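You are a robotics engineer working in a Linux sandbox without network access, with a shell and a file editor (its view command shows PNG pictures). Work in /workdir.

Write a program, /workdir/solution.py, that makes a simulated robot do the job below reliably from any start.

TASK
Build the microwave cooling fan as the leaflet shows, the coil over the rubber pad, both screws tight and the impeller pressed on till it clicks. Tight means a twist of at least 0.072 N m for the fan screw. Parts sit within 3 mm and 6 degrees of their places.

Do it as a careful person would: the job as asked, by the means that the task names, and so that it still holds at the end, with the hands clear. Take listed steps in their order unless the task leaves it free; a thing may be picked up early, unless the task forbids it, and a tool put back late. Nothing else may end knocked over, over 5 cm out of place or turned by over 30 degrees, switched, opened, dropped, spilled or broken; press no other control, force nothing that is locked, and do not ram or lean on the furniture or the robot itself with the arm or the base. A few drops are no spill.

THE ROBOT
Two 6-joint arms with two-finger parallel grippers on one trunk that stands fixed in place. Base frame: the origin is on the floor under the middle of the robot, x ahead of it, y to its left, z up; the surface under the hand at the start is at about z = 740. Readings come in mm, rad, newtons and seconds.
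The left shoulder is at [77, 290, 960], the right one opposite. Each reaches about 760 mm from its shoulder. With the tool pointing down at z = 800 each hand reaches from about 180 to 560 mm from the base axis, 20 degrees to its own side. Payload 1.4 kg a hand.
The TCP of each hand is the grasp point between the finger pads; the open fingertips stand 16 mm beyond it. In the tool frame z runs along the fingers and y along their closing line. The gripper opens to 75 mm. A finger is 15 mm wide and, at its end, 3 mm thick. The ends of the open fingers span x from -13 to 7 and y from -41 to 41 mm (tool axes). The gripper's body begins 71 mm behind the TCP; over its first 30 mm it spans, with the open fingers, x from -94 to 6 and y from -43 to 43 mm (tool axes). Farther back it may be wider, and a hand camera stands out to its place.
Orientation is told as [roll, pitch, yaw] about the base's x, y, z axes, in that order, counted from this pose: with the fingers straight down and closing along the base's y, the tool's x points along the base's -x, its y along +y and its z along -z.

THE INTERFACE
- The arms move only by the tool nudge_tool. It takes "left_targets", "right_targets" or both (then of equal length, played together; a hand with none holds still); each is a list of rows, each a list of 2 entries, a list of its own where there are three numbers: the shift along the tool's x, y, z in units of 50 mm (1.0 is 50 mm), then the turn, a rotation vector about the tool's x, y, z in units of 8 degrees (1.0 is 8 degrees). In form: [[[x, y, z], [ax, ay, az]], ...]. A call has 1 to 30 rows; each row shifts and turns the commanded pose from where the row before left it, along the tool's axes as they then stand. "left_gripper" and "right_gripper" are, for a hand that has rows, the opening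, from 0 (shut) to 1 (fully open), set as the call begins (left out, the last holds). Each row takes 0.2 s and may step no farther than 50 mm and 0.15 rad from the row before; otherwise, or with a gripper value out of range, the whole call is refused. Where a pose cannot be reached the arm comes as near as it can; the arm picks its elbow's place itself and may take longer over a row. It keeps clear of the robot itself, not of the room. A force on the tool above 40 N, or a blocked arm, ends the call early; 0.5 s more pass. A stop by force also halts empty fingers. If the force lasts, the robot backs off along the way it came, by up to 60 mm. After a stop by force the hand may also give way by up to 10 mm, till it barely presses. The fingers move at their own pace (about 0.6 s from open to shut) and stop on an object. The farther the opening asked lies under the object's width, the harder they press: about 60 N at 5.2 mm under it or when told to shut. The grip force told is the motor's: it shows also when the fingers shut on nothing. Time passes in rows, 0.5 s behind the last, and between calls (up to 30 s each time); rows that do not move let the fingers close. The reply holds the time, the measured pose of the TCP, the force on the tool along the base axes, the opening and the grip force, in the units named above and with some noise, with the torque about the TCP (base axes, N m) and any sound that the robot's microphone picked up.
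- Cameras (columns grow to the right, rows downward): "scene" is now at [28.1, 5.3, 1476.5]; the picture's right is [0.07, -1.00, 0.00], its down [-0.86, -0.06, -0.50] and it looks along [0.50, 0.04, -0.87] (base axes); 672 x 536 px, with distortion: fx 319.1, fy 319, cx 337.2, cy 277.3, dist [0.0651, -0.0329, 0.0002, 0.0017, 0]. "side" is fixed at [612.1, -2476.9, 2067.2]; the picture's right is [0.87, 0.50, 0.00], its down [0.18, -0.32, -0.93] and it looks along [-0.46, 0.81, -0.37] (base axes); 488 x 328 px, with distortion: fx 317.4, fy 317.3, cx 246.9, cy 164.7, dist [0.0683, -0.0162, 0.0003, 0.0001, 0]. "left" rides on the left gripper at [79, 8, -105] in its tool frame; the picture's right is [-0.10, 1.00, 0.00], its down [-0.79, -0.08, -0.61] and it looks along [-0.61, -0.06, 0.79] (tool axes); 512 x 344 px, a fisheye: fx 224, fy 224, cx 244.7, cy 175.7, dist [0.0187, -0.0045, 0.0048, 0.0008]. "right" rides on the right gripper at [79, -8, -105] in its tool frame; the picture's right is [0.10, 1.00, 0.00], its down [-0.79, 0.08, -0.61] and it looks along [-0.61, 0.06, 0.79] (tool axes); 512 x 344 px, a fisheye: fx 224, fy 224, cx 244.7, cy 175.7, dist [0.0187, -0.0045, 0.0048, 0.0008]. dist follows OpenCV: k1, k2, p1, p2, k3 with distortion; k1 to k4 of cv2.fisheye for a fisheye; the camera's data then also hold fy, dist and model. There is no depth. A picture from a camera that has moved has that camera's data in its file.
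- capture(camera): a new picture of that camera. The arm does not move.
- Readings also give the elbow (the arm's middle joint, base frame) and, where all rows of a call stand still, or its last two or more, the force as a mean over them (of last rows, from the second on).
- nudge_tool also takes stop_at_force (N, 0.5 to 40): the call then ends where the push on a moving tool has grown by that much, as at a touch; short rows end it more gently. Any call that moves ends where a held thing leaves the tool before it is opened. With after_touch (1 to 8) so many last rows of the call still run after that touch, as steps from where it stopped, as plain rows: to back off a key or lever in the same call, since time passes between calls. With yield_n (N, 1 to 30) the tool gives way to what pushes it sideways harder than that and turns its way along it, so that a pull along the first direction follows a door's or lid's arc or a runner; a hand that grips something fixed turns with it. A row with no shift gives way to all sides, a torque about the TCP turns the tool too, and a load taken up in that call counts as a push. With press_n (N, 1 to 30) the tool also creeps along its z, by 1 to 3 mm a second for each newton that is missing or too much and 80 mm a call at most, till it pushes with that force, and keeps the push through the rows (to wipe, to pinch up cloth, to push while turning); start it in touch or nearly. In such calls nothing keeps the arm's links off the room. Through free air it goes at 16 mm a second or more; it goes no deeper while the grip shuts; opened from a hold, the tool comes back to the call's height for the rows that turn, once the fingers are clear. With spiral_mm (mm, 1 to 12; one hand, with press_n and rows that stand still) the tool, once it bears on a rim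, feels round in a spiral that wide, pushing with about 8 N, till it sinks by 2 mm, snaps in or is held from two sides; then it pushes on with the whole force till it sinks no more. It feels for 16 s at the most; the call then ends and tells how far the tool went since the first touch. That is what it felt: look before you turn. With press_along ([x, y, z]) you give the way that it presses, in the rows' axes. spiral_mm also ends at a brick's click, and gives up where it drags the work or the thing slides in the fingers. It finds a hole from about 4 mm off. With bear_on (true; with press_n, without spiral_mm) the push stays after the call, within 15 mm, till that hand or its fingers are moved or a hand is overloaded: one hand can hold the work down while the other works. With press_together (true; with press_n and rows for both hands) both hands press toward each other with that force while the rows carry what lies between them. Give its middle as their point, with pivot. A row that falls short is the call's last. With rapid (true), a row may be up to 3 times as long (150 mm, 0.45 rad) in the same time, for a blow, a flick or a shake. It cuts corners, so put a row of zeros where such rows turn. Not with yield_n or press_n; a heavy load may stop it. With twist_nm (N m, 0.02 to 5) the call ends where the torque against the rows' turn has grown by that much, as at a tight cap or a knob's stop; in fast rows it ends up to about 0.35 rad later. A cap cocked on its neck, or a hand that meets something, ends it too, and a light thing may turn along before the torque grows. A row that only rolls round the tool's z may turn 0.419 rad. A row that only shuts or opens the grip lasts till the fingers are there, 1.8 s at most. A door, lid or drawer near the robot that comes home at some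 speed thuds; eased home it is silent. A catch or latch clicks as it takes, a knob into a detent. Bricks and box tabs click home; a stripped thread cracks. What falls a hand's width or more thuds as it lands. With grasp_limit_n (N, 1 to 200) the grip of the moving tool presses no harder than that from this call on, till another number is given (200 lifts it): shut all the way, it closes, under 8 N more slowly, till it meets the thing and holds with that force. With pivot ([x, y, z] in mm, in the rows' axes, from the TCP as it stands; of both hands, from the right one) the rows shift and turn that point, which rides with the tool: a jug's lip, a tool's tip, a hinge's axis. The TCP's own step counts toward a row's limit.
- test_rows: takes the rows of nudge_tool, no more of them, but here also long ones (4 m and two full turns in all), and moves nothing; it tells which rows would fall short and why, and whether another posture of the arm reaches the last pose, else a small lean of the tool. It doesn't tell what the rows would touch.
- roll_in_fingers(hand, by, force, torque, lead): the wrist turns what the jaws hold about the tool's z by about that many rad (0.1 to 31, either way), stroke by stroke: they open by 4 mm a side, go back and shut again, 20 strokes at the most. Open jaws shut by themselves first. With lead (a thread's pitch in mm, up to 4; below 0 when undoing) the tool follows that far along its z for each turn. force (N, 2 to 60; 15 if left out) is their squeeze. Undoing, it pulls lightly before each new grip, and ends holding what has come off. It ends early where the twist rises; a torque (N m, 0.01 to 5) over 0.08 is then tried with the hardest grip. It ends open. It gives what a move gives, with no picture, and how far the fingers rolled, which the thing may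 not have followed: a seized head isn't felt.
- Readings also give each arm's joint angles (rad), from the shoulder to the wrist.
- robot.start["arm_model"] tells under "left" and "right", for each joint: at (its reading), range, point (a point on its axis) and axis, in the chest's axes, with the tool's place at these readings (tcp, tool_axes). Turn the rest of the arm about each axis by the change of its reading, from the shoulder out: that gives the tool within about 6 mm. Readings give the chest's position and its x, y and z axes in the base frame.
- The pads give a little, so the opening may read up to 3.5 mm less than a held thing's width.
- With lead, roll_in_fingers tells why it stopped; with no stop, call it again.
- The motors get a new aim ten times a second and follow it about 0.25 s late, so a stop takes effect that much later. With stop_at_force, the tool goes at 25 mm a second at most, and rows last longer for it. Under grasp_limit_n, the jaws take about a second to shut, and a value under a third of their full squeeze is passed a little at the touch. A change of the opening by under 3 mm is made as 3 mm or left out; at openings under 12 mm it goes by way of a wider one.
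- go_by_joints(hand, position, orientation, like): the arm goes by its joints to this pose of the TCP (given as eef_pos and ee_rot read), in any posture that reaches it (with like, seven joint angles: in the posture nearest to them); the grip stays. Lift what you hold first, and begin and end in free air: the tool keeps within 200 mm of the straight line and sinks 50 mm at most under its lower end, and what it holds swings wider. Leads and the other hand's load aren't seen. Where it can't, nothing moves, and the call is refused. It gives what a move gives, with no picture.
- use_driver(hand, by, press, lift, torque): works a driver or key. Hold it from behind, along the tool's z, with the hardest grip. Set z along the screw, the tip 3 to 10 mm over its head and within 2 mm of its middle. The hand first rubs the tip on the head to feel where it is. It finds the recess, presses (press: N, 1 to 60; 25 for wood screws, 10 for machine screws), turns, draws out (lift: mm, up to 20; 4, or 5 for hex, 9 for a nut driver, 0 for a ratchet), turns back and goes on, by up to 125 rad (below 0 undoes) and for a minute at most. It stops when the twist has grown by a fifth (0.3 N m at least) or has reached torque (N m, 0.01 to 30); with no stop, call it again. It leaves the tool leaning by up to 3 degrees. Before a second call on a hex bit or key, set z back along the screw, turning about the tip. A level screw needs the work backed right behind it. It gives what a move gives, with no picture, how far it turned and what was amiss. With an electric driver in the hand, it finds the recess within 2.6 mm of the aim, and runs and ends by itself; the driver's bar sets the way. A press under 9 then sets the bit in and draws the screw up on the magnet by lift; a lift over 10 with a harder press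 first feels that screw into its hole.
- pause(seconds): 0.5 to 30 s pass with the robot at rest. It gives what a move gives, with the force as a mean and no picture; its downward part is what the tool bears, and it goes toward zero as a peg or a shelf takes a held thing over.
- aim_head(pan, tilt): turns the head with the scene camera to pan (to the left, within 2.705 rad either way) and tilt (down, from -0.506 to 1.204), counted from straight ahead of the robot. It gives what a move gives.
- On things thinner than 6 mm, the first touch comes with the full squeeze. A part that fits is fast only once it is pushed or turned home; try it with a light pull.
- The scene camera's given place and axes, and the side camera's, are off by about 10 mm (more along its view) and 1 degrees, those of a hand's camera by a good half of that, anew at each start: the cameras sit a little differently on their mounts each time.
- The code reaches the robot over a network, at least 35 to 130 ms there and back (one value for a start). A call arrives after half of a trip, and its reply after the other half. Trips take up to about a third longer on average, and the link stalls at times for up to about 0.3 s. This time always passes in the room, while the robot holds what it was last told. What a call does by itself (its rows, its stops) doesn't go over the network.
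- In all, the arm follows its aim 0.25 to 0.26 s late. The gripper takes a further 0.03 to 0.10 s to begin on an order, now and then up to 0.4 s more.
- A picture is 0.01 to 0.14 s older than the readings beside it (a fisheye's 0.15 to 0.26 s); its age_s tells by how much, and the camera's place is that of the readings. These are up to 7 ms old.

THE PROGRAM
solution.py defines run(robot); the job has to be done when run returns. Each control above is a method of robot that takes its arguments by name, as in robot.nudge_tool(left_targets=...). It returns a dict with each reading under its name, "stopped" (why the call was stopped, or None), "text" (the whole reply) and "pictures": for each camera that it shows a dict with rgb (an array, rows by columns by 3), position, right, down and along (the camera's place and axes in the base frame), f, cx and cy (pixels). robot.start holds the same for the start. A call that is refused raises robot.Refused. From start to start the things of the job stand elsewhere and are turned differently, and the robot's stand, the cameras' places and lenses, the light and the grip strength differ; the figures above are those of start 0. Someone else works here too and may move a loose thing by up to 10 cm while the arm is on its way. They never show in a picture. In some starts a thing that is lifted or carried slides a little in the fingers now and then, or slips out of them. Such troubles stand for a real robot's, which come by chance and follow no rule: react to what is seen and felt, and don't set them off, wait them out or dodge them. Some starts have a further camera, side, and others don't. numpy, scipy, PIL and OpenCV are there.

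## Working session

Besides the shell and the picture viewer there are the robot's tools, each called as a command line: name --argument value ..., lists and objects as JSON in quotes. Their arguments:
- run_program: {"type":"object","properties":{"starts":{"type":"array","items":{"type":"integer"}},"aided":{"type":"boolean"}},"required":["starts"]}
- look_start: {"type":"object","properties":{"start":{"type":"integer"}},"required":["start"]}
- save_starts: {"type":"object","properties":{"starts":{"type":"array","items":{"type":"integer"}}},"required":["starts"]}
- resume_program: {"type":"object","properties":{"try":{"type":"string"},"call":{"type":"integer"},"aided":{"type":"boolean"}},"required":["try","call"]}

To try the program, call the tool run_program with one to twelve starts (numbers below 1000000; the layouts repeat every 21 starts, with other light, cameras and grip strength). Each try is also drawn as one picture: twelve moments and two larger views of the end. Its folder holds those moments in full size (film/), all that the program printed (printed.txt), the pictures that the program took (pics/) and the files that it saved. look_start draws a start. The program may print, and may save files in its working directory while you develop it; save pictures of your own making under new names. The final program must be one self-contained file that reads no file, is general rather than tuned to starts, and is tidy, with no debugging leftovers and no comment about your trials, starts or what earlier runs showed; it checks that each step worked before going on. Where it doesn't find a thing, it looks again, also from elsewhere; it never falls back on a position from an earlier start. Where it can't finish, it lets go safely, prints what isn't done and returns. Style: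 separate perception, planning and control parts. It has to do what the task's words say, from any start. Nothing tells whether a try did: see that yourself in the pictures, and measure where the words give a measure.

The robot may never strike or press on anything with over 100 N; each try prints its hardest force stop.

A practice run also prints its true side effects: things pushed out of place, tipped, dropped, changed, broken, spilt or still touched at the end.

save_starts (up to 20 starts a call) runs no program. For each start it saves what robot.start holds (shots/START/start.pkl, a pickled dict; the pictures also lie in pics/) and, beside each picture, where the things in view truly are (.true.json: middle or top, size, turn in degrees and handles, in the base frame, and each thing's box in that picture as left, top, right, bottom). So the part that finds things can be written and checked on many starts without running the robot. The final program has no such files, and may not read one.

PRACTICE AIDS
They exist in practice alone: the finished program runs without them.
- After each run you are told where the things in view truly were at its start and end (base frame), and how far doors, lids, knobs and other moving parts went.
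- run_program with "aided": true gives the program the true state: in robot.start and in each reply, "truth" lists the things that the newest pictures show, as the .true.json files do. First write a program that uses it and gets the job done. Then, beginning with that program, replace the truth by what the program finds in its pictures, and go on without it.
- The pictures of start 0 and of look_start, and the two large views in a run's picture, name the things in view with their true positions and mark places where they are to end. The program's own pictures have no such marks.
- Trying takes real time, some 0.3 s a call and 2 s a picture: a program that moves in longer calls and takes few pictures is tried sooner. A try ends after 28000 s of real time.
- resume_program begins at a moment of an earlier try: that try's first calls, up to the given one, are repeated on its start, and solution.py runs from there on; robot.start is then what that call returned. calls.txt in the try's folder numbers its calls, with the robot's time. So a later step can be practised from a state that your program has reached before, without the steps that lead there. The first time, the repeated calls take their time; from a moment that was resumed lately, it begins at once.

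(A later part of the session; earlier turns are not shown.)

```bash
cd /workdir; cat src/00_head.py src/1*.py src/20_shapes.py
```

```text
"""Builds the microwave cooling fan from the parts scattered on the bench.

Lengths are in mm and angles in rad. A pose is a 4x4 matrix.
"""
import itertools
from dataclasses import dataclass, field
from functools import cached_property, lru_cache

import cv2
import numpy as np
from scipy.optimize import least_squares
from scipy.spatial import ConvexHull
from scipy.spatial.transform import Rotation

cv2.setNumThreads(1)

TABLE_Z = 740.0
SIDES = ("left", "right")
UP = np.array([0.0, 0.0, 1.0])


class Failed(Exception):
    """A step did not work; the message says what was seen or felt."""


# ======================================================================
# Geometry
# ======================================================================

def pose(rotation=None, position=None):
    out = np.eye(4)
    if rotation is not None:
        out[:3, :3] = rotation
    if position is not None:
        out[:3, 3] = position
    return out


def shift(x, y, z):
    return pose(position=(x, y, z))


def moved(frame, step):
    """The frame shifted by a step given in the axes of its parent."""
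    return pose(position=step) @ frame


def inverse(frame):
    return np.linalg.inv(frame)


def apply(frame, points):
    """Points given in a frame, or in each of several frames, in the parent's axes."""
    points = np.asarray(points, float)
    origin = frame[..., None, :3, 3] if frame.ndim > 2 and points.ndim > 1 else frame[..., :3, 3]
    return points @ frame[..., :3, :3].swapaxes(-1, -2) + origin


def rotation(vector):
    return cv2.Rodrigues(np.asarray(vector, float))[0]


def rotation_vector(matrix):
    return Rotation.from_matrix(matrix).as_rotvec()


def from_twist(twist):
    return pose(rotation(twist[3:]), twist[:3])


def to_twist(frame):
    return np.r_[frame[:3, 3], rotation_vector(frame[:3, :3])]


def turn(axis, angle):
    """Poses turned about the x, y or z axis (0, 1, 2), one for each angle."""
    angle = np.asarray(angle, float)
    i, j = (axis + 1) % 3, (axis + 2) % 3
    out = np.tile(np.eye(4), angle.shape + (1, 1))
    out[..., i, i] = out[..., j, j] = np.cos(angle)
    out[..., j, i] = np.sin(angle)
    out[..., i, j] = -np.sin(angle)
    return out


def planar(x, y, yaw=0.0, z=TABLE_Z):
    return shift(x, y, z) @ turn(2, yaw)


def heading(frame):
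    return np.arctan2(frame[1, 0], frame[0, 0])


def lean(frame):
    return np.arccos(np.clip(frame[2, 2], -1, 1))


def unit(vectors):
    return vectors / np.maximum(norm(vectors)[..., None], 1e-12)


def norm(vectors):
    return np.linalg.norm(vectors, axis=-1)


def wrap(angle, period=2 * np.pi):
    return (angle + period / 2) % period - period / 2


def blend(start, end, share):
    turned = rotation_vector(start[:3, :3].T @ end[:3, :3])
    return pose(start[:3, :3] @ rotation(turned * share),
                start[:3, 3] + share * (end[:3, 3] - start[:3, 3]))


def spread(shifts, turns, about=np.eye(4)):
    """The covariance of a twist, from standard deviations along and about the axes of a frame in the thing."""
    axes, point = about[:3, :3], about[:3, 3]
    carry = np.block([[axes, np.cross(point, axes.T).T], [np.zeros((3, 3)), axes]])
    return carry @ np.diag(np.r_[np.broadcast_to(shifts, 3), np.broadcast_to(turns, 3)] ** 2) @ carry.T


def lattice(spacing, *extents):
    """All points of a grid that reaches this far either way along each axis."""
    axes = [np.arange(-(e // spacing), e // spacing + 1) * spacing for e in extents]
    return np.stack(np.meshgrid(*axes, indexing="ij"), -1).reshape(-1, len(extents)).astype(float)


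TOOL_DOWN = pose(np.diag([-1.0, 1.0, -1.0]))


def tool_pose(position, yaw=0.0, pitch=0.0):
    """A tool pointing down. Yaw 0 has the camera on the -x side; a negative pitch lowers it."""
    return shift(*position) @ turn(2, yaw) @ turn(1, pitch) @ TOOL_DOWN


# ======================================================================
# Kinematics
# ======================================================================

class Kinematics:
    """One arm. The left arm's angles are mirrored so that both arms share the formulas."""

    SHOULDER = 20.0
    UPPER = 264.0
    FORE = np.array([245.0, 60.0])
    WRIST = 74.0
    HAND = np.array([44.0, 0.0, 166.3])
    REAL_JOINTS = [0, 1, 3, 4, 5, 6]

    def __init__(self, side, start):
        self.sign = np.array([-1, 1, 1, 1, -1, -1] if side == "left" else [1] * 6)
        self.root = np.array([60.0, 300.0 if side == "left" else -300.0, 960.0])
        limits = np.array(start["arm_model"][side]["range"])[self.REAL_JOINTS]
        self.mirror_at = np.array([0, 0, 0, 0, np.pi if side == "left" else 0, 0])
        self.limits = np.sort(self.own_angles(limits.T).T, axis=1)

    def own_angles(self, angles):
        return self.mirror_at + self.sign * angles

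    def frames(self, q):
        """The frame after each joint, and the tool's."""
        q = np.moveaxis(np.asarray(q, float), -1, 0)
        right_angle = np.pi / 2
        out = [shift(*self.root) @ turn(2, q[0])]
        out.append(out[-1] @ shift(self.SHOULDER, 0, 0) @ turn(1, q[1]))
        out.append(out[-1] @ shift(0, 0, self.UPPER) @ turn(1, q[2] - right_angle))
        out.append(out[-1] @ shift(self.FORE[0], 0, self.FORE[1]) @ turn(1, q[3] - right_angle))
        out.append(out[-1] @ shift(0, 0, -self.WRIST) @ turn(0, right_angle - q[4]))
        out.append(out[-1] @ turn(2, -q[5]))
        out.append(out[-1] @ TOOL_DOWN @ shift(*self.HAND))
        return out

    def forward(self, q):
        return self.frames(q)[-1]

    def jacobian(self, q, point=None):
        """How a point of the hand (rows 0 to 2) and the hand's turn (3 to 5) follow each joint."""
        frames = self.frames(q)
        point = frames[-1][..., :3, 3] if point is None else point
        axes = np.stack([sign * frame[..., :3, column] for frame, column, sign
                         in zip(frames, (2, 1, 1, 1, 0, 2), (1, 1, 1, 1, -1, -1))], -2)
        arms = np.stack([point - frame[..., :3, 3] for frame in frames[:6]], -2)
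        return np.swapaxes(np.concatenate([np.cross(axes, arms), axes], -1), -1, -2)

    def solve(self, tools):
        """The joint angles for tool poses, and how far (rad) each stays inside the limits."""
        axes = tools[..., :3, :3]
        wrist = tools[..., :3, 3] - axes @ self.HAND - self.root
        swing = np.arctan2(wrist[..., 1], wrist[..., 0])
        local = turn(2, -swing)[..., :3, :3] @ axes @ TOOL_DOWN[:3, :3]
        pitch = np.arctan2(local[..., 0, 2], local[..., 2, 2])
        sideways = np.arcsin(np.clip(-local[..., 1, 2], -1, 1))
        roll = np.arctan2(local[..., 1, 0], local[..., 1, 1])
        out = np.hypot(wrist[..., 0], wrist[..., 1]) - self.SHOULDER + self.WRIST * np.sin(pitch)
        up = wrist[..., 2] + self.WRIST * np.cos(pitch)
        fore = norm(self.FORE)
        cosine = (out ** 2 + up ** 2 - self.UPPER ** 2 - fore ** 2) / (2 * self.UPPER * fore)
        bend = np.arccos(np.clip(cosine, -1, 1))
        shoulder = np.arctan2(out, up) - np.arctan2(fore * np.sin(bend), self.UPPER + fore * np.cos(bend))
        elbow = bend + np.arctan2(self.FORE[1], self.FORE[0])
        q = np.stack([swing, shoulder, elbow, pitch - shoulder - elbow + np.pi,
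                      np.pi / 2 - sideways, -roll], -1)
        return q, np.where(cosine < 1, self.margin(q), 1 - cosine)

    def margin(self, q):
        """How far the joints stay inside their limits, and the elbow from being straight."""
        bend = q[..., 2] - np.arctan2(self.FORE[1], self.FORE[0])
        return np.minimum(np.minimum(q - self.limits[:, 0], self.limits[:, 1] - q).min(-1), bend / 3)

    def refine(self, q, tool):
        """Joint angles that agree best with both the angle readings and the finer pose reading."""
        here = self.forward(q)
        error = np.r_[tool[:3, 3] - here[:3, 3], rotation_vector(tool[:3, :3] @ here[:3, :3].T)]
        jacobian = self.jacobian(q)
        noise = np.diag([0.1] * 3 + [0.0007] * 3) ** 2 / 0.001 ** 2
        return q + jacobian.T @ np.linalg.solve(jacobian @ jacobian.T + noise, error)

    def gravity_torques(self, q):
        """Rough torque (N m) of the arm's weight on each joint."""
        frames = self.frames(q)
        at = [frame[..., :3, 3] for frame in frames]
        hand = (frames[6] @ np.array([-35.0, 0.0, -80.0, 1.0]))[..., :3]
        masses = ((1.47, (at[1] + at[2]) / 2, 2), (0.98, (at[2] + at[3]) / 2, 3),
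                  (0.47, at[4], 4), (1.1, 0.35 * at[4] + 0.65 * hand, 6))
        torques = 0.0
        for mass, point, joints in masses:
            torques = torques - 9.81e-3 * mass * self.jacobian(q, point)[..., 2, :] * (np.arange(6) < joints)
        return torques



# ======================================================================
# Shapes
# ======================================================================

class Shape:
    """A rigid thing as a camera or a finger meets it: sampled edges and solid pieces."""

    def __init__(self, spacing=2.0):
        self.spacing = spacing
        self.points = np.empty((0, 3))
        self.tangents = np.empty((0, 3))
        self.blocks = []
        self.cylinders = []

    def _add_edge(self, points, tangents):
        self.points = np.vstack([self.points, points])
        self.tangents = np.vstack([self.tangents, np.broadcast_to(tangents, points.shape)])

    def line(self, *corners):
        corners = np.array(corners, float)
        for start, end in zip(corners, corners[1:]):
            self._add_edge(between(start, end, self.spacing), unit(end - start))
        return self

    def circle(self, x, y, z, radius, arc=(0, 2 * np.pi)):
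        angles = between(*np.array(arc)[:, None], min(self.spacing / radius, 0.5))[:, 0]
        across = np.c_[np.cos(angles), np.sin(angles), 0 * angles]
        self._add_edge(radius * across + (x, y, z), np.cross(UP, across))
        return self

    def rectangle(self, xs, ys, z, rounding=0.0):
        (x0, x1), (y0, y1), r = xs, ys, rounding
        for y in ys:
            self.line((x0 + r, y, z), (x1 - r, y, z))
        for x in xs:
            self.line((x, y0 + r, z), (x, y1 - r, z))
        return self

    def block(self, corners):
        """A convex solid without edges of its own."""
        self.blocks.append(np.unique(ConvexHull(corners).equations.round(6), axis=0))
        return self

    def box(self, xs, ys, zs, rounding=0.0):
        self.block(list(itertools.product(xs, ys, zs)))
        self.rectangle(xs, ys, zs[0], rounding).rectangle(xs, ys, zs[1], rounding)
        if not rounding:
            for x, y in itertools.product(xs, ys):
                self.line((x, y, zs[0]), (x, y, zs[1]))
        return self

    def cylinder(self, x, y, zs, radius, hole=0.0):
        self.cylinders.append((x, y, *zs, radius))
        self.circle(x, y, zs[0], radius).circle(x, y, zs[1], radius)
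        return self.circle(x, y, zs[1], hole) if hole else self

    def edges(self, eye):
        """Points and tangents of all edges, with the cylinders' outlines as seen from the eye."""
        points = [self.points]
        for x, y, low, high, radius in self.cylinders:
            toward = eye[:2] - (x, y)
            spread = np.arccos(radius / max(norm(toward), 1.01 * radius))
            for angle in np.arctan2(toward[1], toward[0]) + np.array([-spread, spread]):
                side = (x + radius * np.cos(angle), y + radius * np.sin(angle))
                points.append(between(np.r_[side, low], np.r_[side, high], self.spacing))
        points = np.vstack(points)
        return points, np.vstack([self.tangents, np.tile(UP, (len(points) - len(self.points), 1))])

    def hides(self, eye, points, grown=-0.15):
        """Which points a solid hides from the eye."""
        ways = eye - points
        ways[np.abs(ways) < 1e-9] = 1e-9
        hidden = np.zeros(len(points), bool)
        for planes in self.blocks:
            rate = ways @ planes[:, :3].T + 1e-12
            cross = (grown - planes[:, 3] - points @ planes[:, :3].T) / rate
            hidden |= np.where(rate < 0, cross, 0).max(1, initial=0) < np.where(rate > 0, cross, 1).min(1, initial=1)
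        flat = (ways[:, :2] ** 2).sum(1)
        for x, y, low, high, radius in self.cylinders:
            offsets = points[:, :2] - (x, y)
            middle = -(offsets * ways[:, :2]).sum(1) / flat
            half = np.sqrt(np.maximum(middle ** 2 - ((offsets ** 2).sum(1) - (radius + grown) ** 2) / flat, 0))
            ends = np.sort((np.array([low - grown, high + grown]) - points[:, 2:]) / ways[:, 2:], axis=1)
            hidden |= (np.maximum(np.maximum(middle - half, ends[:, 0]), 0)
                       < np.minimum(np.minimum(middle + half, ends[:, 1]), 1))
        return hidden

    def distance(self, points):
        """A lower bound of each point's distance from the solids; below zero inside them."""
        out = np.full(points.shape[:-1], np.inf)
        for planes in self.blocks:
            out = np.minimum(out, (points @ planes[:, :3].T + planes[:, 3]).max(-1))
        for x, y, low, high, radius in self.cylinders:
            along = np.maximum(low - points[..., 2], points[..., 2] - high)
            out = np.minimum(out, np.maximum(np.hypot(points[..., 0] - x, points[..., 1] - y) - radius, along))
        return out

    @cached_property
    def skin(self):
        """Points all over the solids' surfaces."""
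        low, high = self.points.min(0), self.points.max(0)
        grid = lattice(1.25, *(high - low) / 2 + 1) + (low + high) / 2
        return grid[np.abs(self.distance(grid) + 0.3) < 0.7]


def between(start, end, spacing):
    count = max(1, int(round(norm(end - start) / spacing)))
    return start + (np.arange(count)[:, None] + 0.5) / count * (end - start)
```

```bash
cd /workdir; cat src/22_hand.py src/24_parts.py src/30_picture.py
```

```text
class Hand:
    """The gripper in the tool's frame."""

    TIP = 16.0
    FRONT = 6.5
    BACK = -4.2
    SKIN = 1.0
    PAD = np.array([0.0, 0.0, 12.0])
    FULL_OPENING = 75.0
    # Up the finger: z, its thickness, the x of its back edge and how far its inner face recedes.
    PROFILE = np.array([[TIP, 2.65, BACK, 0.0], [4.0, 4.75, -15.5, 0.0], [-12.0, 7.55, -30.0, 0.9],
                        [-29.0, 14.6, -45.2, 1.9], [-50.0, 23.2, -64.0, 3.0], [-58.0, 24.5, -72.0, 3.0]])
    CASING = [((-94, 7), (-45, 45), (-101, -57)), ((-78, -10), (-34, 34), (-235, -101)),
              ((55, 102), (-31, 31), (-142, -90)), ((-10, 75), (-22, 22), (-150, -122))]

    @classmethod
    def finger(cls, opening, side, levels):
        """Corners of one finger, four at each of the chosen levels of the profile."""
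        return np.array([[(x, side * (opening / 2 + y), z) for x, y in
                          ((cls.FRONT, gap), (cls.FRONT, thick), (back, thick), (back, gap))]
                         for z, thick, back, gap in cls.PROFILE[levels]])

    @classmethod
    @lru_cache(maxsize=64)
    def shape(cls, opening):
        shape = Shape()
        for side in (-1, 1):
            corners = cls.finger(opening, side, slice(None))
            shape.block(corners[:3].reshape(-1, 3)).block(corners[2:].reshape(-1, 3))
            shape.line(corners[0, 0], *corners[:5, 1])
            if opening > 30:
                shape.line(corners[0, 0], *corners[:4, 3])
        wide = max(45, opening / 2 + 25)
        shape.block(list(itertools.product((-94, 7), (-wide, wide), (-72, -57))))
        for extent in cls.CASING[:2]:
            shape.block(list(itertools.product(*extent)))
        return shape

    @classmethod
    @lru_cache(maxsize=64)
    def finger_points(cls, opening):
        """Points all over the fingers, densest at their ends."""
        points = []
        for side in (-1, 1):
            corners = cls.finger(opening, side, slice(None))
            for z in np.r_[16:-12:-4, -12:-60:-7.5]:
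                ring = np.apply_along_axis(lambda c: np.interp(-z, -cls.PROFILE[:, 0], c), 0, corners)
                spacing = 4 + (cls.TIP - z) / 14
                points += [ring, *(between(a, b, spacing) for a, b in zip(ring, np.roll(ring, 1, 0)))]
        return np.vstack(points)

    @classmethod
    @lru_cache(maxsize=1)
    def casing_points(cls):
        points = []
        for extent in cls.CASING:
            grid = np.meshgrid(*(np.linspace(a, b, 2 + int((b - a) / 16)) for a, b in extent), indexing="ij")
            grid = np.stack(grid, -1).reshape(-1, 3)
            points.append(grid[(grid[..., None] == extent).any((1, 2))])
        return np.vstack(points)

    @classmethod
    def lowest(cls, tools, opening):
        """The height of the lowest corner of the fingertips."""
        corners = np.vstack([cls.finger(opening, side, [0])[0] for side in (-1, 1)]) + (0, 0, cls.SKIN)
        return apply(tools, corners)[..., 2].min(-1)

POST_X = 22.5
MOTOR_Y = -2.7
POST_TOP = 72.0
PLATE_TOP = 12.0


def base_shape():
    shape = Shape(spacing=4.0).block(list(itertools.product((-69.2, 69.2), (-56.8, 56.8), (0, PLATE_TOP))))
    shape.rectangle((-69.2, 69.2), (-56.8, 56.8), PLATE_TOP, rounding=3)
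    shape.rectangle((-35.3, 35.3), (-50.9, -38.6), PLATE_TOP)
    shape.box((-11.7, 11.7), (24.7, 40.0), (PLATE_TOP, 33.3))
    for x in (-POST_X, POST_X):
        shape.cylinder(x, MOTOR_Y, (PLATE_TOP, POST_TOP), 3.95, hole=1.9)
    return shape


def ring_shape(radius, hole):
    return Shape(1.5).cylinder(0, 0, (0, 10), radius, hole)


def bridge_shape(hole):
    shape = Shape().block(list(itertools.product((-29.5, 29.5), (-9, 9), (0, 8))))
    for z in (0, 8):
        shape.rectangle((-30.5, 30.5), (-9, 9), z, rounding=5.2)
        for quarter, (x, y) in enumerate(((1, 1), (-1, 1), (-1, -1), (1, -1))):
            shape.circle(25.3 * x, 3.8 * y, z, 5.2, arc=(quarter * np.pi / 2, (quarter + 1) * np.pi / 2))
    return shape.circle(-POST_X, 0, 8, hole).circle(POST_X, 0, 8, hole)


def rotor_shape():
    shape = Shape().cylinder(0, 0, (0, 16), 3).cylinder(0, 0, (16, 36), 13.3)
    return shape.cylinder(0, 0, (36, 41), 6.1).cylinder(0, 0, (41, 81), 3)


def stator_shape():
    shape = Shape(2.5).box((-29.5, 29.5), (-20.5, 18.3), (0, 20), rounding=1).circle(0, 0, 20, 14.6)
    for side in (-1, 1):
        shape.circle(side * POST_X, 0, 20, 4.4)
        shape.box(sorted((side * 19.2, side * 29.5)), (18.3, 42.3), (2, 18))
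        shape.box(sorted((side * 16.8, side * 19.2)), (19.3, 48.8), (-4.8, 24.8))
        shape.line((side * 6.3, 25, 24.3), (side * 6.3, 42, 24.3))
    return shape.block(list(itertools.product((-16.8, 16.8), (21.3, 46.8), (-3, 24))))


def screw_shape():
    return Shape(1.2).cylinder(0, 0, (0, 13.5), 2.5).cylinder(0, 0, (13.5, 18), 4.3)


def impeller_shape():
    shape = Shape(3.0).cylinder(0, 0, (0, 26), 11.3)
    radii, angles, heights = np.array([(11.3, -0.61, 3.3), (29.4, -0.51, 3.3), (48.1, -0.40, 3.3), (52.2, -0.16, 6.6),
                                       (52.2, 0.21, 11.8), (48.4, 0.45, 15.1), (29.4, 0.40, 15.1), (11.3, 0.35, 15.1)]).T
    for blade in np.arange(5) * 0.4 * np.pi:
        outline = np.c_[radii * np.cos(angles + blade), radii * np.sin(angles + blade), heights]
        shape.line(*outline).block(np.vstack([outline - 1.5 * UP, outline - 2.0 * UP]))
    return shape


@dataclass(frozen=True)
class Grip:
    """Where the pads meet a part. The closing line is its x or y axis (0, 1), or any way across a round part."""

    point: tuple
    width: float
    axis: int = None
    cost: float = 0.0


@dataclass(eq=False)
class Part:
    """A kind of part. Its origin is the middle of its underside, where it meets its guide."""

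    name: str
    shape: Shape
    grips: tuple = ()
    period: float = 0.0
    mass: float = 0.01
    soft: bool = False

    @property
    def keyed(self):
        """Whether it has to be turned the right way to fit."""
        return self.period >= np.pi


BRIDGE_GRIPS = (Grip((0, 0, 4), 18, axis=1), Grip((0, 0, 4), 61, axis=0, cost=0.5))

BASE = Part("base", base_shape(), period=2 * np.pi)
GROMMET = Part("grommet", ring_shape(9.0, 4.5), (Grip((0, 0, 5), 18),), soft=True)
SPACER = Part("spacer", ring_shape(6.9, 4.5), (Grip((0, 0, 5), 14),))
COLLAR = Part("collar", ring_shape(7.0, 3.5), (Grip((0, 0, 5), 14),))
FLAT_BRIDGE = Part("flat bridge", bridge_shape(4.5).circle(0, 0, 8, 5.6).circle(0, 0, 8, 3.4), BRIDGE_GRIPS, np.pi, 0.03)
BLUE_BRIDGE = Part("blue bridge", bridge_shape(2.9).cylinder(0, 0, (8, 12), 7.8, hole=3.2), BRIDGE_GRIPS, np.pi, 0.03)
ROTOR = Part("rotor", rotor_shape(), (Grip((0, 0, 58), 6),), mass=0.08)
STATOR = Part("stator", stator_shape(), (Grip((0, 7, 11), 59, axis=0), Grip((0, 13.2, 11), 67.3, axis=1, cost=2.0)),
              2 * np.pi, 0.3)
SCREW = Part("screw", screw_shape(), (Grip((0, 0, 15.8), 8.6),))
IMPELLER = Part("impeller", impeller_shape(), (Grip((0, 0, 23), 22.6),), 0.4 * np.pi, 0.03)


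@dataclass(frozen=True)
class Slot:
    """A part's place: its x on the base, its height where it meets its guide, and its height when home."""

    part: Part
    x: float
    entry: float
    seat: float

    @property
    def frame(self):
        return shift(self.x, MOTOR_Y, self.seat)


def on_both_posts(part, entry, seat):
    return [Slot(part, x, entry, seat) for x in (-POST_X, POST_X)]


SHAFT_TOP = 102.0
LEAFLET = [
    *on_both_posts(GROMMET, POST_TOP, 12), Slot(FLAT_BRIDGE, 0, POST_TOP, 22), *on_both_posts(SPACER, POST_TOP, 30),
    Slot(ROTOR, 0, 30, SHAFT_TOP - 82), Slot(STATOR, 0, POST_TOP, 40), *on_both_posts(SPACER, POST_TOP, 60),
    Slot(BLUE_BRIDGE, 0, SHAFT_TOP, 70), *on_both_posts(SCREW, 78, 71), Slot(COLLAR, 0, SHAFT_TOP, 82),
    Slot(IMPELLER, 0, SHAFT_TOP, 92),
]


@dataclass(eq=False)
class Thing:
    """One part, where it is thought to be."""

    part: Part
    frame: np.ndarray

# ======================================================================
# Perception: pictures and edge fits
# ======================================================================

class Picture:
    """One picture of a hand's fisheye camera, with the arm's state when it was taken."""

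    RIM = 246
    BORDER = 3

    def __init__(self, data, arm):
        self.arm, self.joints, self.opening = arm, arm.joints, arm.opening
        self.rgb = data["rgb"]
        self.size = np.array(self.rgb.shape[1::-1])
        self.focal = np.array([data["f"], data["fy"]])
        self.centre = np.array([data["cx"], data["cy"]])
        self.distortion = np.r_[np.asarray(data["dist"])[::-1], 1.0]

    @property
    def tool(self):
        return self.arm.calibration.tool(self.joints)

    @property
    def camera(self):
        return self.tool @ self.arm.calibration.mount

    @cached_property
    def smooth(self):
        return cv2.GaussianBlur(self.rgb.astype(np.float32), (0, 0), 0.6)

    @lru_cache(maxsize=4)
    def gradient(self, blur):
        soft = cv2.GaussianBlur(self.smooth, (0, 0), blur)
        return np.stack(np.gradient(soft, axis=(1, 0)), -1)

    def project(self, points):
        """Pixels of points given in the camera's frame."""
        off_axis = np.maximum(np.hypot(points[..., 0], points[..., 1]), 1e-9)
        angle = np.arctan2(off_axis, points[..., 2])
        scale = angle * np.polyval(self.distortion, angle ** 2) / off_axis
        return points[..., :2] * scale[..., None] * self.focal + self.centre

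    def rays(self, pixels):
        """Unit directions, in the camera's frame, in which pixels look."""
        flat = (np.asarray(pixels, float) - self.centre) / self.focal
        angle = bent = np.maximum(norm(flat), 1e-9)
        for _ in range(6):
            angle = bent / np.polyval(self.distortion, angle ** 2)
        return np.concatenate([flat * (np.sin(angle) / bent)[..., None], np.cos(angle)[..., None]], -1)

    def inside(self, pixels):
        return ((pixels > self.BORDER).all(-1) & (pixels < self.size - 1 - self.BORDER).all(-1)
                & (norm(pixels - self.centre) < self.RIM))

    def find_edges(self, pixels, normals, reach):
        """How far along each normal the nearest strong edge lies, and its contrast."""
        steps = np.arange(-reach - 1, reach + 1.01, 0.5)
        lines = (pixels[:, None] + steps[:, None] * normals[:, None]).astype(np.float32)
        profiles = cv2.remap(self.smooth, lines, None, cv2.INTER_CUBIC, borderMode=cv2.BORDER_REPLICATE)
        slopes, steps = norm(profiles[:, 2:] - profiles[:, :-2]), steps[2:-2]
        before, here, after = slopes[:, :-2], slopes[:, 1:-1], slopes[:, 2:]
        merit = np.sqrt(here) * np.exp(-(steps / reach) ** 2) * (here >= before) * (here > after)
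        best = np.arange(len(pixels)), merit.argmax(1)
        bend = np.minimum(before[best] - 2 * here[best] + after[best], -1e-6)
        contrast = here[best] * (merit[best] > 0)
        return steps[best[1]] + np.clip(0.25 * (before[best] - after[best]) / bend, -0.5, 0.5), contrast


@dataclass
class Sight:
    """A shape in a picture. The camera and the screens, which may hide it, share one frame."""

    picture: Picture
    shape: Shape
    camera: np.ndarray
    screens: list = field(default_factory=list)

    def edges(self, frame):
        """The visible edge points of the shape at this pose, with their pixels and normals."""
        to_camera = inverse(self.camera) @ frame
        eye = inverse(to_camera)[:3, 3]
        points, tangents = self.shape.edges(eye)
        pixels = self.picture.project(apply(to_camera, points))
        shown = self.picture.inside(pixels) & ~self.shape.hides(eye, points)
        for shape, place in self.screens:
            back = inverse(place)
            shown[shown] = ~shape.hides(apply(back, self.camera[:3, 3]), apply(back @ frame, points[shown]), 0.6)
        along = self.picture.project(apply(to_camera, points + 0.1 * tangents)) - pixels
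        return points[shown], pixels[shown], unit(along[shown])[:, ::-1] * (1, -1)

    def linearised(self, frame, reach):
        """How the edges move with a twist of the pose, how far off they are, and their weights."""
        points, pixels, normals = self.edges(frame)
        if not len(points):
            return np.empty((0, 6)), np.empty(0), np.empty(0)
        to_camera = inverse(self.camera) @ frame
        nearby = self.picture.project(apply(to_camera, points + 0.01 * np.eye(3)[:, None]))
        slopes = ((nearby - pixels) * normals).sum(-1).T / 0.01
        offsets, contrast = self.picture.find_edges(pixels, normals, reach)
        return np.c_[slopes, np.cross(points, slopes)], offsets, contrast ** 2 / (contrast ** 2 + 30)


@dataclass
class Fit:
    frame: np.ndarray
    covariance: np.ndarray
    quality: float
    count: int


def fit_pose(sights, frame, doubt, reaches=(4, 3, 2, 2, 1.5, 1.5), expected=None):
    """Moves a shape onto its edges. The doubt is the covariance of its twist away from the expected pose."""
    expected = frame if expected is None else expected
    prior = np.linalg.inv(doubt)
    for reach in reaches:
        slopes, offsets, strength = map(np.concatenate, zip(*(s.linearised(frame, reach) for s in sights)))
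        drift, step = to_twist(inverse(expected) @ frame), np.zeros(6)
        for tolerance in np.maximum(0.35, reach * np.array([0.5, 0.3, 0.22, 0.17])):
            weights = strength / (1 + ((offsets - slopes @ step) / tolerance) ** 2) ** 2 / (3 * tolerance ** 2)
            information = slopes.T @ (slopes * weights[:, None]) + prior
            step = np.linalg.solve(information, slopes.T @ (weights * offsets) - prior @ drift)
        frame = frame @ from_twist(step)
    agreement = strength * np.exp(-((offsets - slopes @ step) / 0.8) ** 2)
    return Fit(frame, np.linalg.inv(information), agreement.sum() / max(len(agreement), 8), len(agreement))


def scan(sight, frame, steps, blur=1.2):
    """How well the shape's edges lie on the picture's for each shift (in the camera's parent axes)."""
    points, _, normals = sight.edges(frame)
    if len(points) < 8:
        return np.zeros(len(steps))
    chosen = slice(None, None, 1 + len(points) // 160)
    back = inverse(sight.camera)
    spots = apply(back @ frame, points[chosen]) + (steps @ back[:3, :3].T)[:, None]
    pixels = np.clip(np.rint(sight.picture.project(spots)).astype(int), 0, sight.picture.size - 1)
    across = np.einsum("spcd,pd->spc", sight.picture.gradient(blur)[pixels[..., 1], pixels[..., 0]], normals[chosen])
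    contrast = norm(across) * blur
    return (contrast / (contrast + 6)).mean(1)
```

```bash
cd /workdir; cat src/40_calib.py src/50_plan.py
```

```text
# ======================================================================
# Perception: calibration
# ======================================================================

class Calibration:
    """Where the hand and its camera truly are for given readings."""

    OFFSET, FLEX, HAND, ROOT = slice(0, 6), slice(6, 12), slice(12, 18), slice(18, 21)
    USUAL = np.r_[np.zeros(6), 0, 0.0006, 0.001, 0.012, 0.016, 0, np.zeros(9)]
    SPREAD = np.r_[0.02, 0.02, 0.02, 0.03, 0.03, 0.06, 1e-6, 4e-4, 4e-4, 0.004, 0.004, 1e-6,
                   0.6, 0.6, 0.6, 0.004, 0.004, 0.004, 1.0, 1.0, 2.0]
    JOINT_NOISE = 0.0013

    def __init__(self, kinematics, mount):
        self.kinematics, self.mount = kinematics, mount
        self.values = self.USUAL.copy()

    def tool(self, q, values=None, torques=None):
        v = self.values if values is None else values
        torques = self.kinematics.gravity_torques(q) if torques is None else torques
        flange = self.kinematics.forward(q + v[self.OFFSET] + v[self.FLEX] * torques)
        return shift(*v[self.ROOT]) @ flange @ from_twist(v[self.HAND])

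    def joints(self, tools):
        """The readings that bring the hand to these poses, and their margins from the limits."""
        v = self.values
        q, _ = self.kinematics.solve(shift(*-v[self.ROOT]) @ tools @ inverse(from_twist(v[self.HAND])))
        read = q - v[self.OFFSET] - v[self.FLEX] * self.kinematics.gravity_torques(q)
        return read, self.kinematics.margin(read)

    def find_mount(self, pictures):
        """Places the camera on the hand by the outlines of the fingers."""
        sights = [Sight(p, Hand.shape(round(p.opening, 1)), self.mount) for p in pictures]
        steps = lattice(1.5, 16, 13, 20)
        best = steps[sum(scan(s, np.eye(4), steps) for s in sights).argmax()]
        fit = fit_pose(sights, shift(*best), spread(6, 0.006), expected=np.eye(4))
        if fit.quality < 0.5:
            raise Failed("the hand's camera does not show the fingers clearly")
        self.mount = inverse(fit.frame) @ self.mount


def calibrate(sightings, landmark):
    """Fits the arms' errors, and a landmark's place on the table, to sightings of that landmark.

    A sighting is a picture, the landmark's pose in the camera's frame and that pose's covariance.
    """
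    groups = {}
    for sighting in sightings:
        groups.setdefault(sighting[0].arm.calibration, []).append(sighting)
    size = len(Calibration.USUAL)

    def misfit_of(calibration, group):
        joints = np.array([picture.joints for picture, _, _ in group])
        torques = calibration.kinematics.gravity_torques(joints)
        seen = calibration.mount @ np.array([frame for _, frame, _ in group])
        jacobians = calibration.kinematics.jacobian(joints, landmark[:3, 3])
        local = np.kron(np.eye(2), landmark[:3, :3].T) @ jacobians * Calibration.JOINT_NOISE
        noise = np.array([c for _, _, c in group]) + local @ local.swapaxes(1, 2) + np.diag([0.04] * 3 + [1e-6] * 3)
        whiten = np.linalg.inv(np.linalg.cholesky(noise))

        def misfit(scaled, place):
            tools = calibration.tool(joints, Calibration.USUAL + scaled * Calibration.SPREAD, torques)
            error = inverse(place) @ tools @ seen
            return (whiten @ np.c_[error[:, :3, 3], rotation_vector(error[:, :3, :3])][..., None]).ravel()
        return misfit

    misfits = [misfit_of(*item) for item in groups.items()]

    def place_of(x):
        return planar(*landmark[:2, 3] + x[:2], heading(landmark) + x[2] / 100)

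    def residuals(x):
        errors = np.concatenate([f(scaled, place_of(x)) for f, scaled in zip(misfits, x[3:].reshape(-1, size))])
        return np.r_[errors / (1 + (errors / 3) ** 2) ** 0.25, x[3:]]

    start = np.r_[0, 0, 0, np.concatenate([(c.values - c.USUAL) / c.SPREAD for c in groups])]
    solution = least_squares(residuals, start, method="lm", max_nfev=12 * len(start), xtol=1e-4)
    for calibration, scaled in zip(groups, solution.x[3:].reshape(-1, size)):
        calibration.values = Calibration.USUAL + scaled * Calibration.SPREAD
    return place_of(solution.x), np.sqrt(np.mean(solution.fun[:6 * len(sightings)] ** 2))



# ======================================================================
# Planning: free space
# ======================================================================

class Relief:
    """The heights of all that stands on the bench, to keep the hands clear of it."""

    CELL = 2.0
    CORNER = np.array([40.0, -700.0])
    SIZE = (450, 700)
    # Grades of clearance: the room (mm) round the fingers and round the hand's casing.
    GRADES = ((1.5, 5.0), (3.0, 8.0), (5.0, 12.0), (8.0, 16.0))
    PENALTY = np.array([np.inf, 3.0, 1.2, 0.3, 0.0])

    def __init__(self, things, clutter, vacated=None):
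        self.heights = clutter.copy()
        for thing in things:
            points = apply(thing.frame, thing.part.shape.skin)
            np.maximum.at(self.heights, self.cells(points), points[:, 2].astype(np.float32))
        if vacated is not None:
            footprint = np.zeros(self.SIZE, np.uint8)
            cells = self.cells(apply(vacated.frame, vacated.part.shape.skin))
            footprint[cells] = 1
            self.heights[footprint > 0] = 0

    @classmethod
    def cells(cls, points):
        index = np.clip(((points[..., :2] - cls.CORNER) / cls.CELL).astype(int), 0, np.array(cls.SIZE) - 1)
        return index[..., 0], index[..., 1]

    @lru_cache(maxsize=12)
    def widened(self, room):
        offsets = np.arange(-(room // self.CELL) - 1, room // self.CELL + 2) * self.CELL
        return cv2.dilate(self.heights, (np.hypot(offsets, offsets[:, None]) <= room + 0.6).astype(np.uint8))

    def clears(self, points, room):
        return (points[..., 2] > self.widened(room)[self.cells(points)] + room / 4).all(-1)

    def grade(self, tools, opening):
        """From 0, where the hand would hit something, to 4, where it has ample room."""
        fingers, casing = apply(tools, Hand.finger_points(round(opening))), apply(tools, Hand.casing_points())
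        above = casing[..., 2].min(-1) - TABLE_Z
        grades = sum(self.clears(fingers, near) & self.clears(casing, far) & (above > far) for near, far in self.GRADES)
        return grades * clear_of_trunk(casing)


def clear_of_trunk(points):
    return (points[..., 0] > 140).all(-1)


def joint_line(start, end):
    return np.linspace(start, end, 3 + int(np.abs(end - start).max() / 0.05))


def straight(calibration, start, end):
    """Joint angles along a straight line of the hand, or None where it is out of reach."""
    twist = to_twist(inverse(start) @ end)
    shares = np.linspace(0, 1, 3 + int(max(norm(twist[:3]), 300 * norm(twist[3:])) / 8))
    path, margins = calibration.joints(np.array([blend(start, end, share) for share in shares]))
    return path if margins.min() > 0.01 else None


def plan_transit(calibration, relief, start, end, opening, load=None):
    """A way from one posture to another that keeps the hand, and the points of its load, over everything."""
    lifts = sorted(itertools.product((0.0, 0.08, 0.16, 0.28, 0.45), repeat=2), key=sum)
    for least in (4, 2, 0):
        for first, second in lifts:
            stops = [start, start - first * SHOULDER, end - second * SHOULDER, end]
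            middle = joint_line(stops[1], stops[2])
            tools = calibration.tool(middle)
            if (calibration.kinematics.margin(middle).min() > 0.01 and relief.grade(tools, opening).min() >= max(least, 1)
                    and Hand.lowest(tools, opening).min() > TABLE_Z + 5 * least
                    and (load is None or relief.clears(apply(tools, load), 2.0 + 3 * least).all()
                         and apply(tools, load)[..., 2].min() > TABLE_Z + 4 * least)):
                return np.vstack([joint_line(*stops[:2]), middle, joint_line(*stops[2:])])
    raise Failed("there is no free way for the arm")


SHOULDER = np.eye(6)[1]


# ======================================================================
# Planning: grasps
# ======================================================================

@dataclass
class Grasp:
    """How a hand takes a part: the part's pose in the tool's frame, and how wide the fingers come."""

    grip: Grip
    in_hand: np.ndarray
    on_table: bool
    opening: float = 0.0
    cost: float = 0.0


@dataclass
class Transfer:
    arm: object
    grasp: Grasp
    goal: np.ndarray
    cost: float


PITCHES = np.arange(-0.95, 0.76, 0.1) + 0.05
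HEADINGS = np.arange(24) * np.pi / 12
PICK_HOVER = 32.0
RELEASE_ROOM = 7.0


def closing_lines(frame, grip):
    if grip.axis is not None:
        lines = frame[:3, grip.axis] * np.array([[1], [-1]])
    elif abs(frame[2, 2]) > 0.9:
        lines = np.c_[np.cos(HEADINGS), np.sin(HEADINGS)] @ frame[:3, :2].T
    else:
        lines = unit(np.cross(UP, frame[:3, 2])) * np.array([[1], [-1]])
    return lines[np.abs(lines[:, 2]) < 0.45]


def list_grasps(thing):
    grasps = []
    for grip in thing.part.grips:
        for line in closing_lines(thing.frame, grip):
            down = unit(line * line[2] - UP)
            level = pose(np.c_[np.cross(line, down), line, down], apply(thing.frame, grip.point))
            tools = level @ turn(1, PITCHES) @ shift(*-Hand.PAD)
            depths = TABLE_Z - Hand.lowest(tools, grip.width)
            grasps += [Grasp(grip, inverse(moved(tool, depth * UP * (depth > -2))) @ thing.frame, depth > -2)
                       for tool, depth in zip(tools, depths)]
    return grasps


def posture_cost(arm, tools, rise):
    """What speaks against these poses of the hand, each with the line above it; infinite if out of reach."""
    joints, margins = arm.calibration.joints(tools)
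    margins = np.minimum(margins, arm.calibration.joints(moved(tools, rise * UP))[1])
    tilt = np.arccos(np.clip(-tools[..., 2, 2], -1, 1))
    return np.where(margins > 0.04, 0.04 / np.maximum(margins, 0.04) + tilt ** 2, np.inf), joints


def usable_grasps(arm, thing, relief):
    """The grasps that this arm reaches, each with the opening that leaves most room."""
    grasps = list_grasps(thing)
    if not grasps:
        return []
    tools = thing.frame @ inverse(np.array([grasp.in_hand for grasp in grasps]))
    costs, _ = posture_cost(arm, tools, PICK_HOVER)
    for grasp in grasps:
        grasp.cost = np.inf
    for grip in thing.part.grips:
        chosen = [i for i, grasp in enumerate(grasps) if grasp.grip is grip and np.isfinite(costs[i])]
        for room in (22, 15, 10) if chosen else ():
            opening = min(grip.width + room, Hand.FULL_OPENING)
            penalties = Relief.PENALTY[relief.grade(moved(tools[chosen], 2 * UP), opening)]
            for i, cost in zip(chosen, costs[chosen] + penalties + grip.cost):
                if cost < grasps[i].cost:
                    grasps[i].cost, grasps[i].opening = cost, opening
    return [grasp for grasp in grasps if np.isfinite(grasp.cost)]


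def plan_transfer(arm, grasps, goals, relief, rise, goal_costs=0.0, precise=False):
    """The best pair of a grasp and a goal pose of the part, or None."""
    if not grasps:
        return None
    tools = goals @ inverse(np.array([grasp.in_hand for grasp in grasps]))[:, None]
    costs, joints = posture_cost(arm, tools, rise)
    costs += np.array([grasp.cost for grasp in grasps])[:, None] + goal_costs
    costs += 0.6 * precise * np.cos(joints[..., 5]) ** 2
    widths = np.array([grasp.grip.width for grasp in grasps])
    best = Transfer(arm, None, None, np.inf)
    order = np.argsort(costs, axis=None)[:3000]
    for batch in np.array_split(order, 1 + len(order) // 100):
        rows, columns = np.unravel_index(batch, costs.shape)
        totals = costs[rows, columns]
        if not totals[0] < best.cost:
            break
        for width in set(widths[rows]):
            same = (widths[rows] == width) & np.isfinite(totals)
            opening = min(width + RELEASE_ROOM, Hand.FULL_OPENING)
            totals[same] += Relief.PENALTY[relief.grade(moved(tools[rows[same], columns[same]], 4 * UP), opening)]
        k = totals.argmin()
        if totals[k] < best.cost:
            best = Transfer(arm, grasps[rows[k]], goals[columns[k]], totals[k])
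    return best if best.grasp else None


def fitting_poses(slot, base):
    """All poses in which a part fills its slot."""
    angles = np.arange(0, 2 * np.pi - 0.01, slot.part.period) if slot.part.keyed else HEADINGS
    return base @ slot.frame @ turn(2, angles)


def cheapest(transfers):
    return min(filter(None, transfers), key=lambda transfer: transfer.cost, default=None)
```

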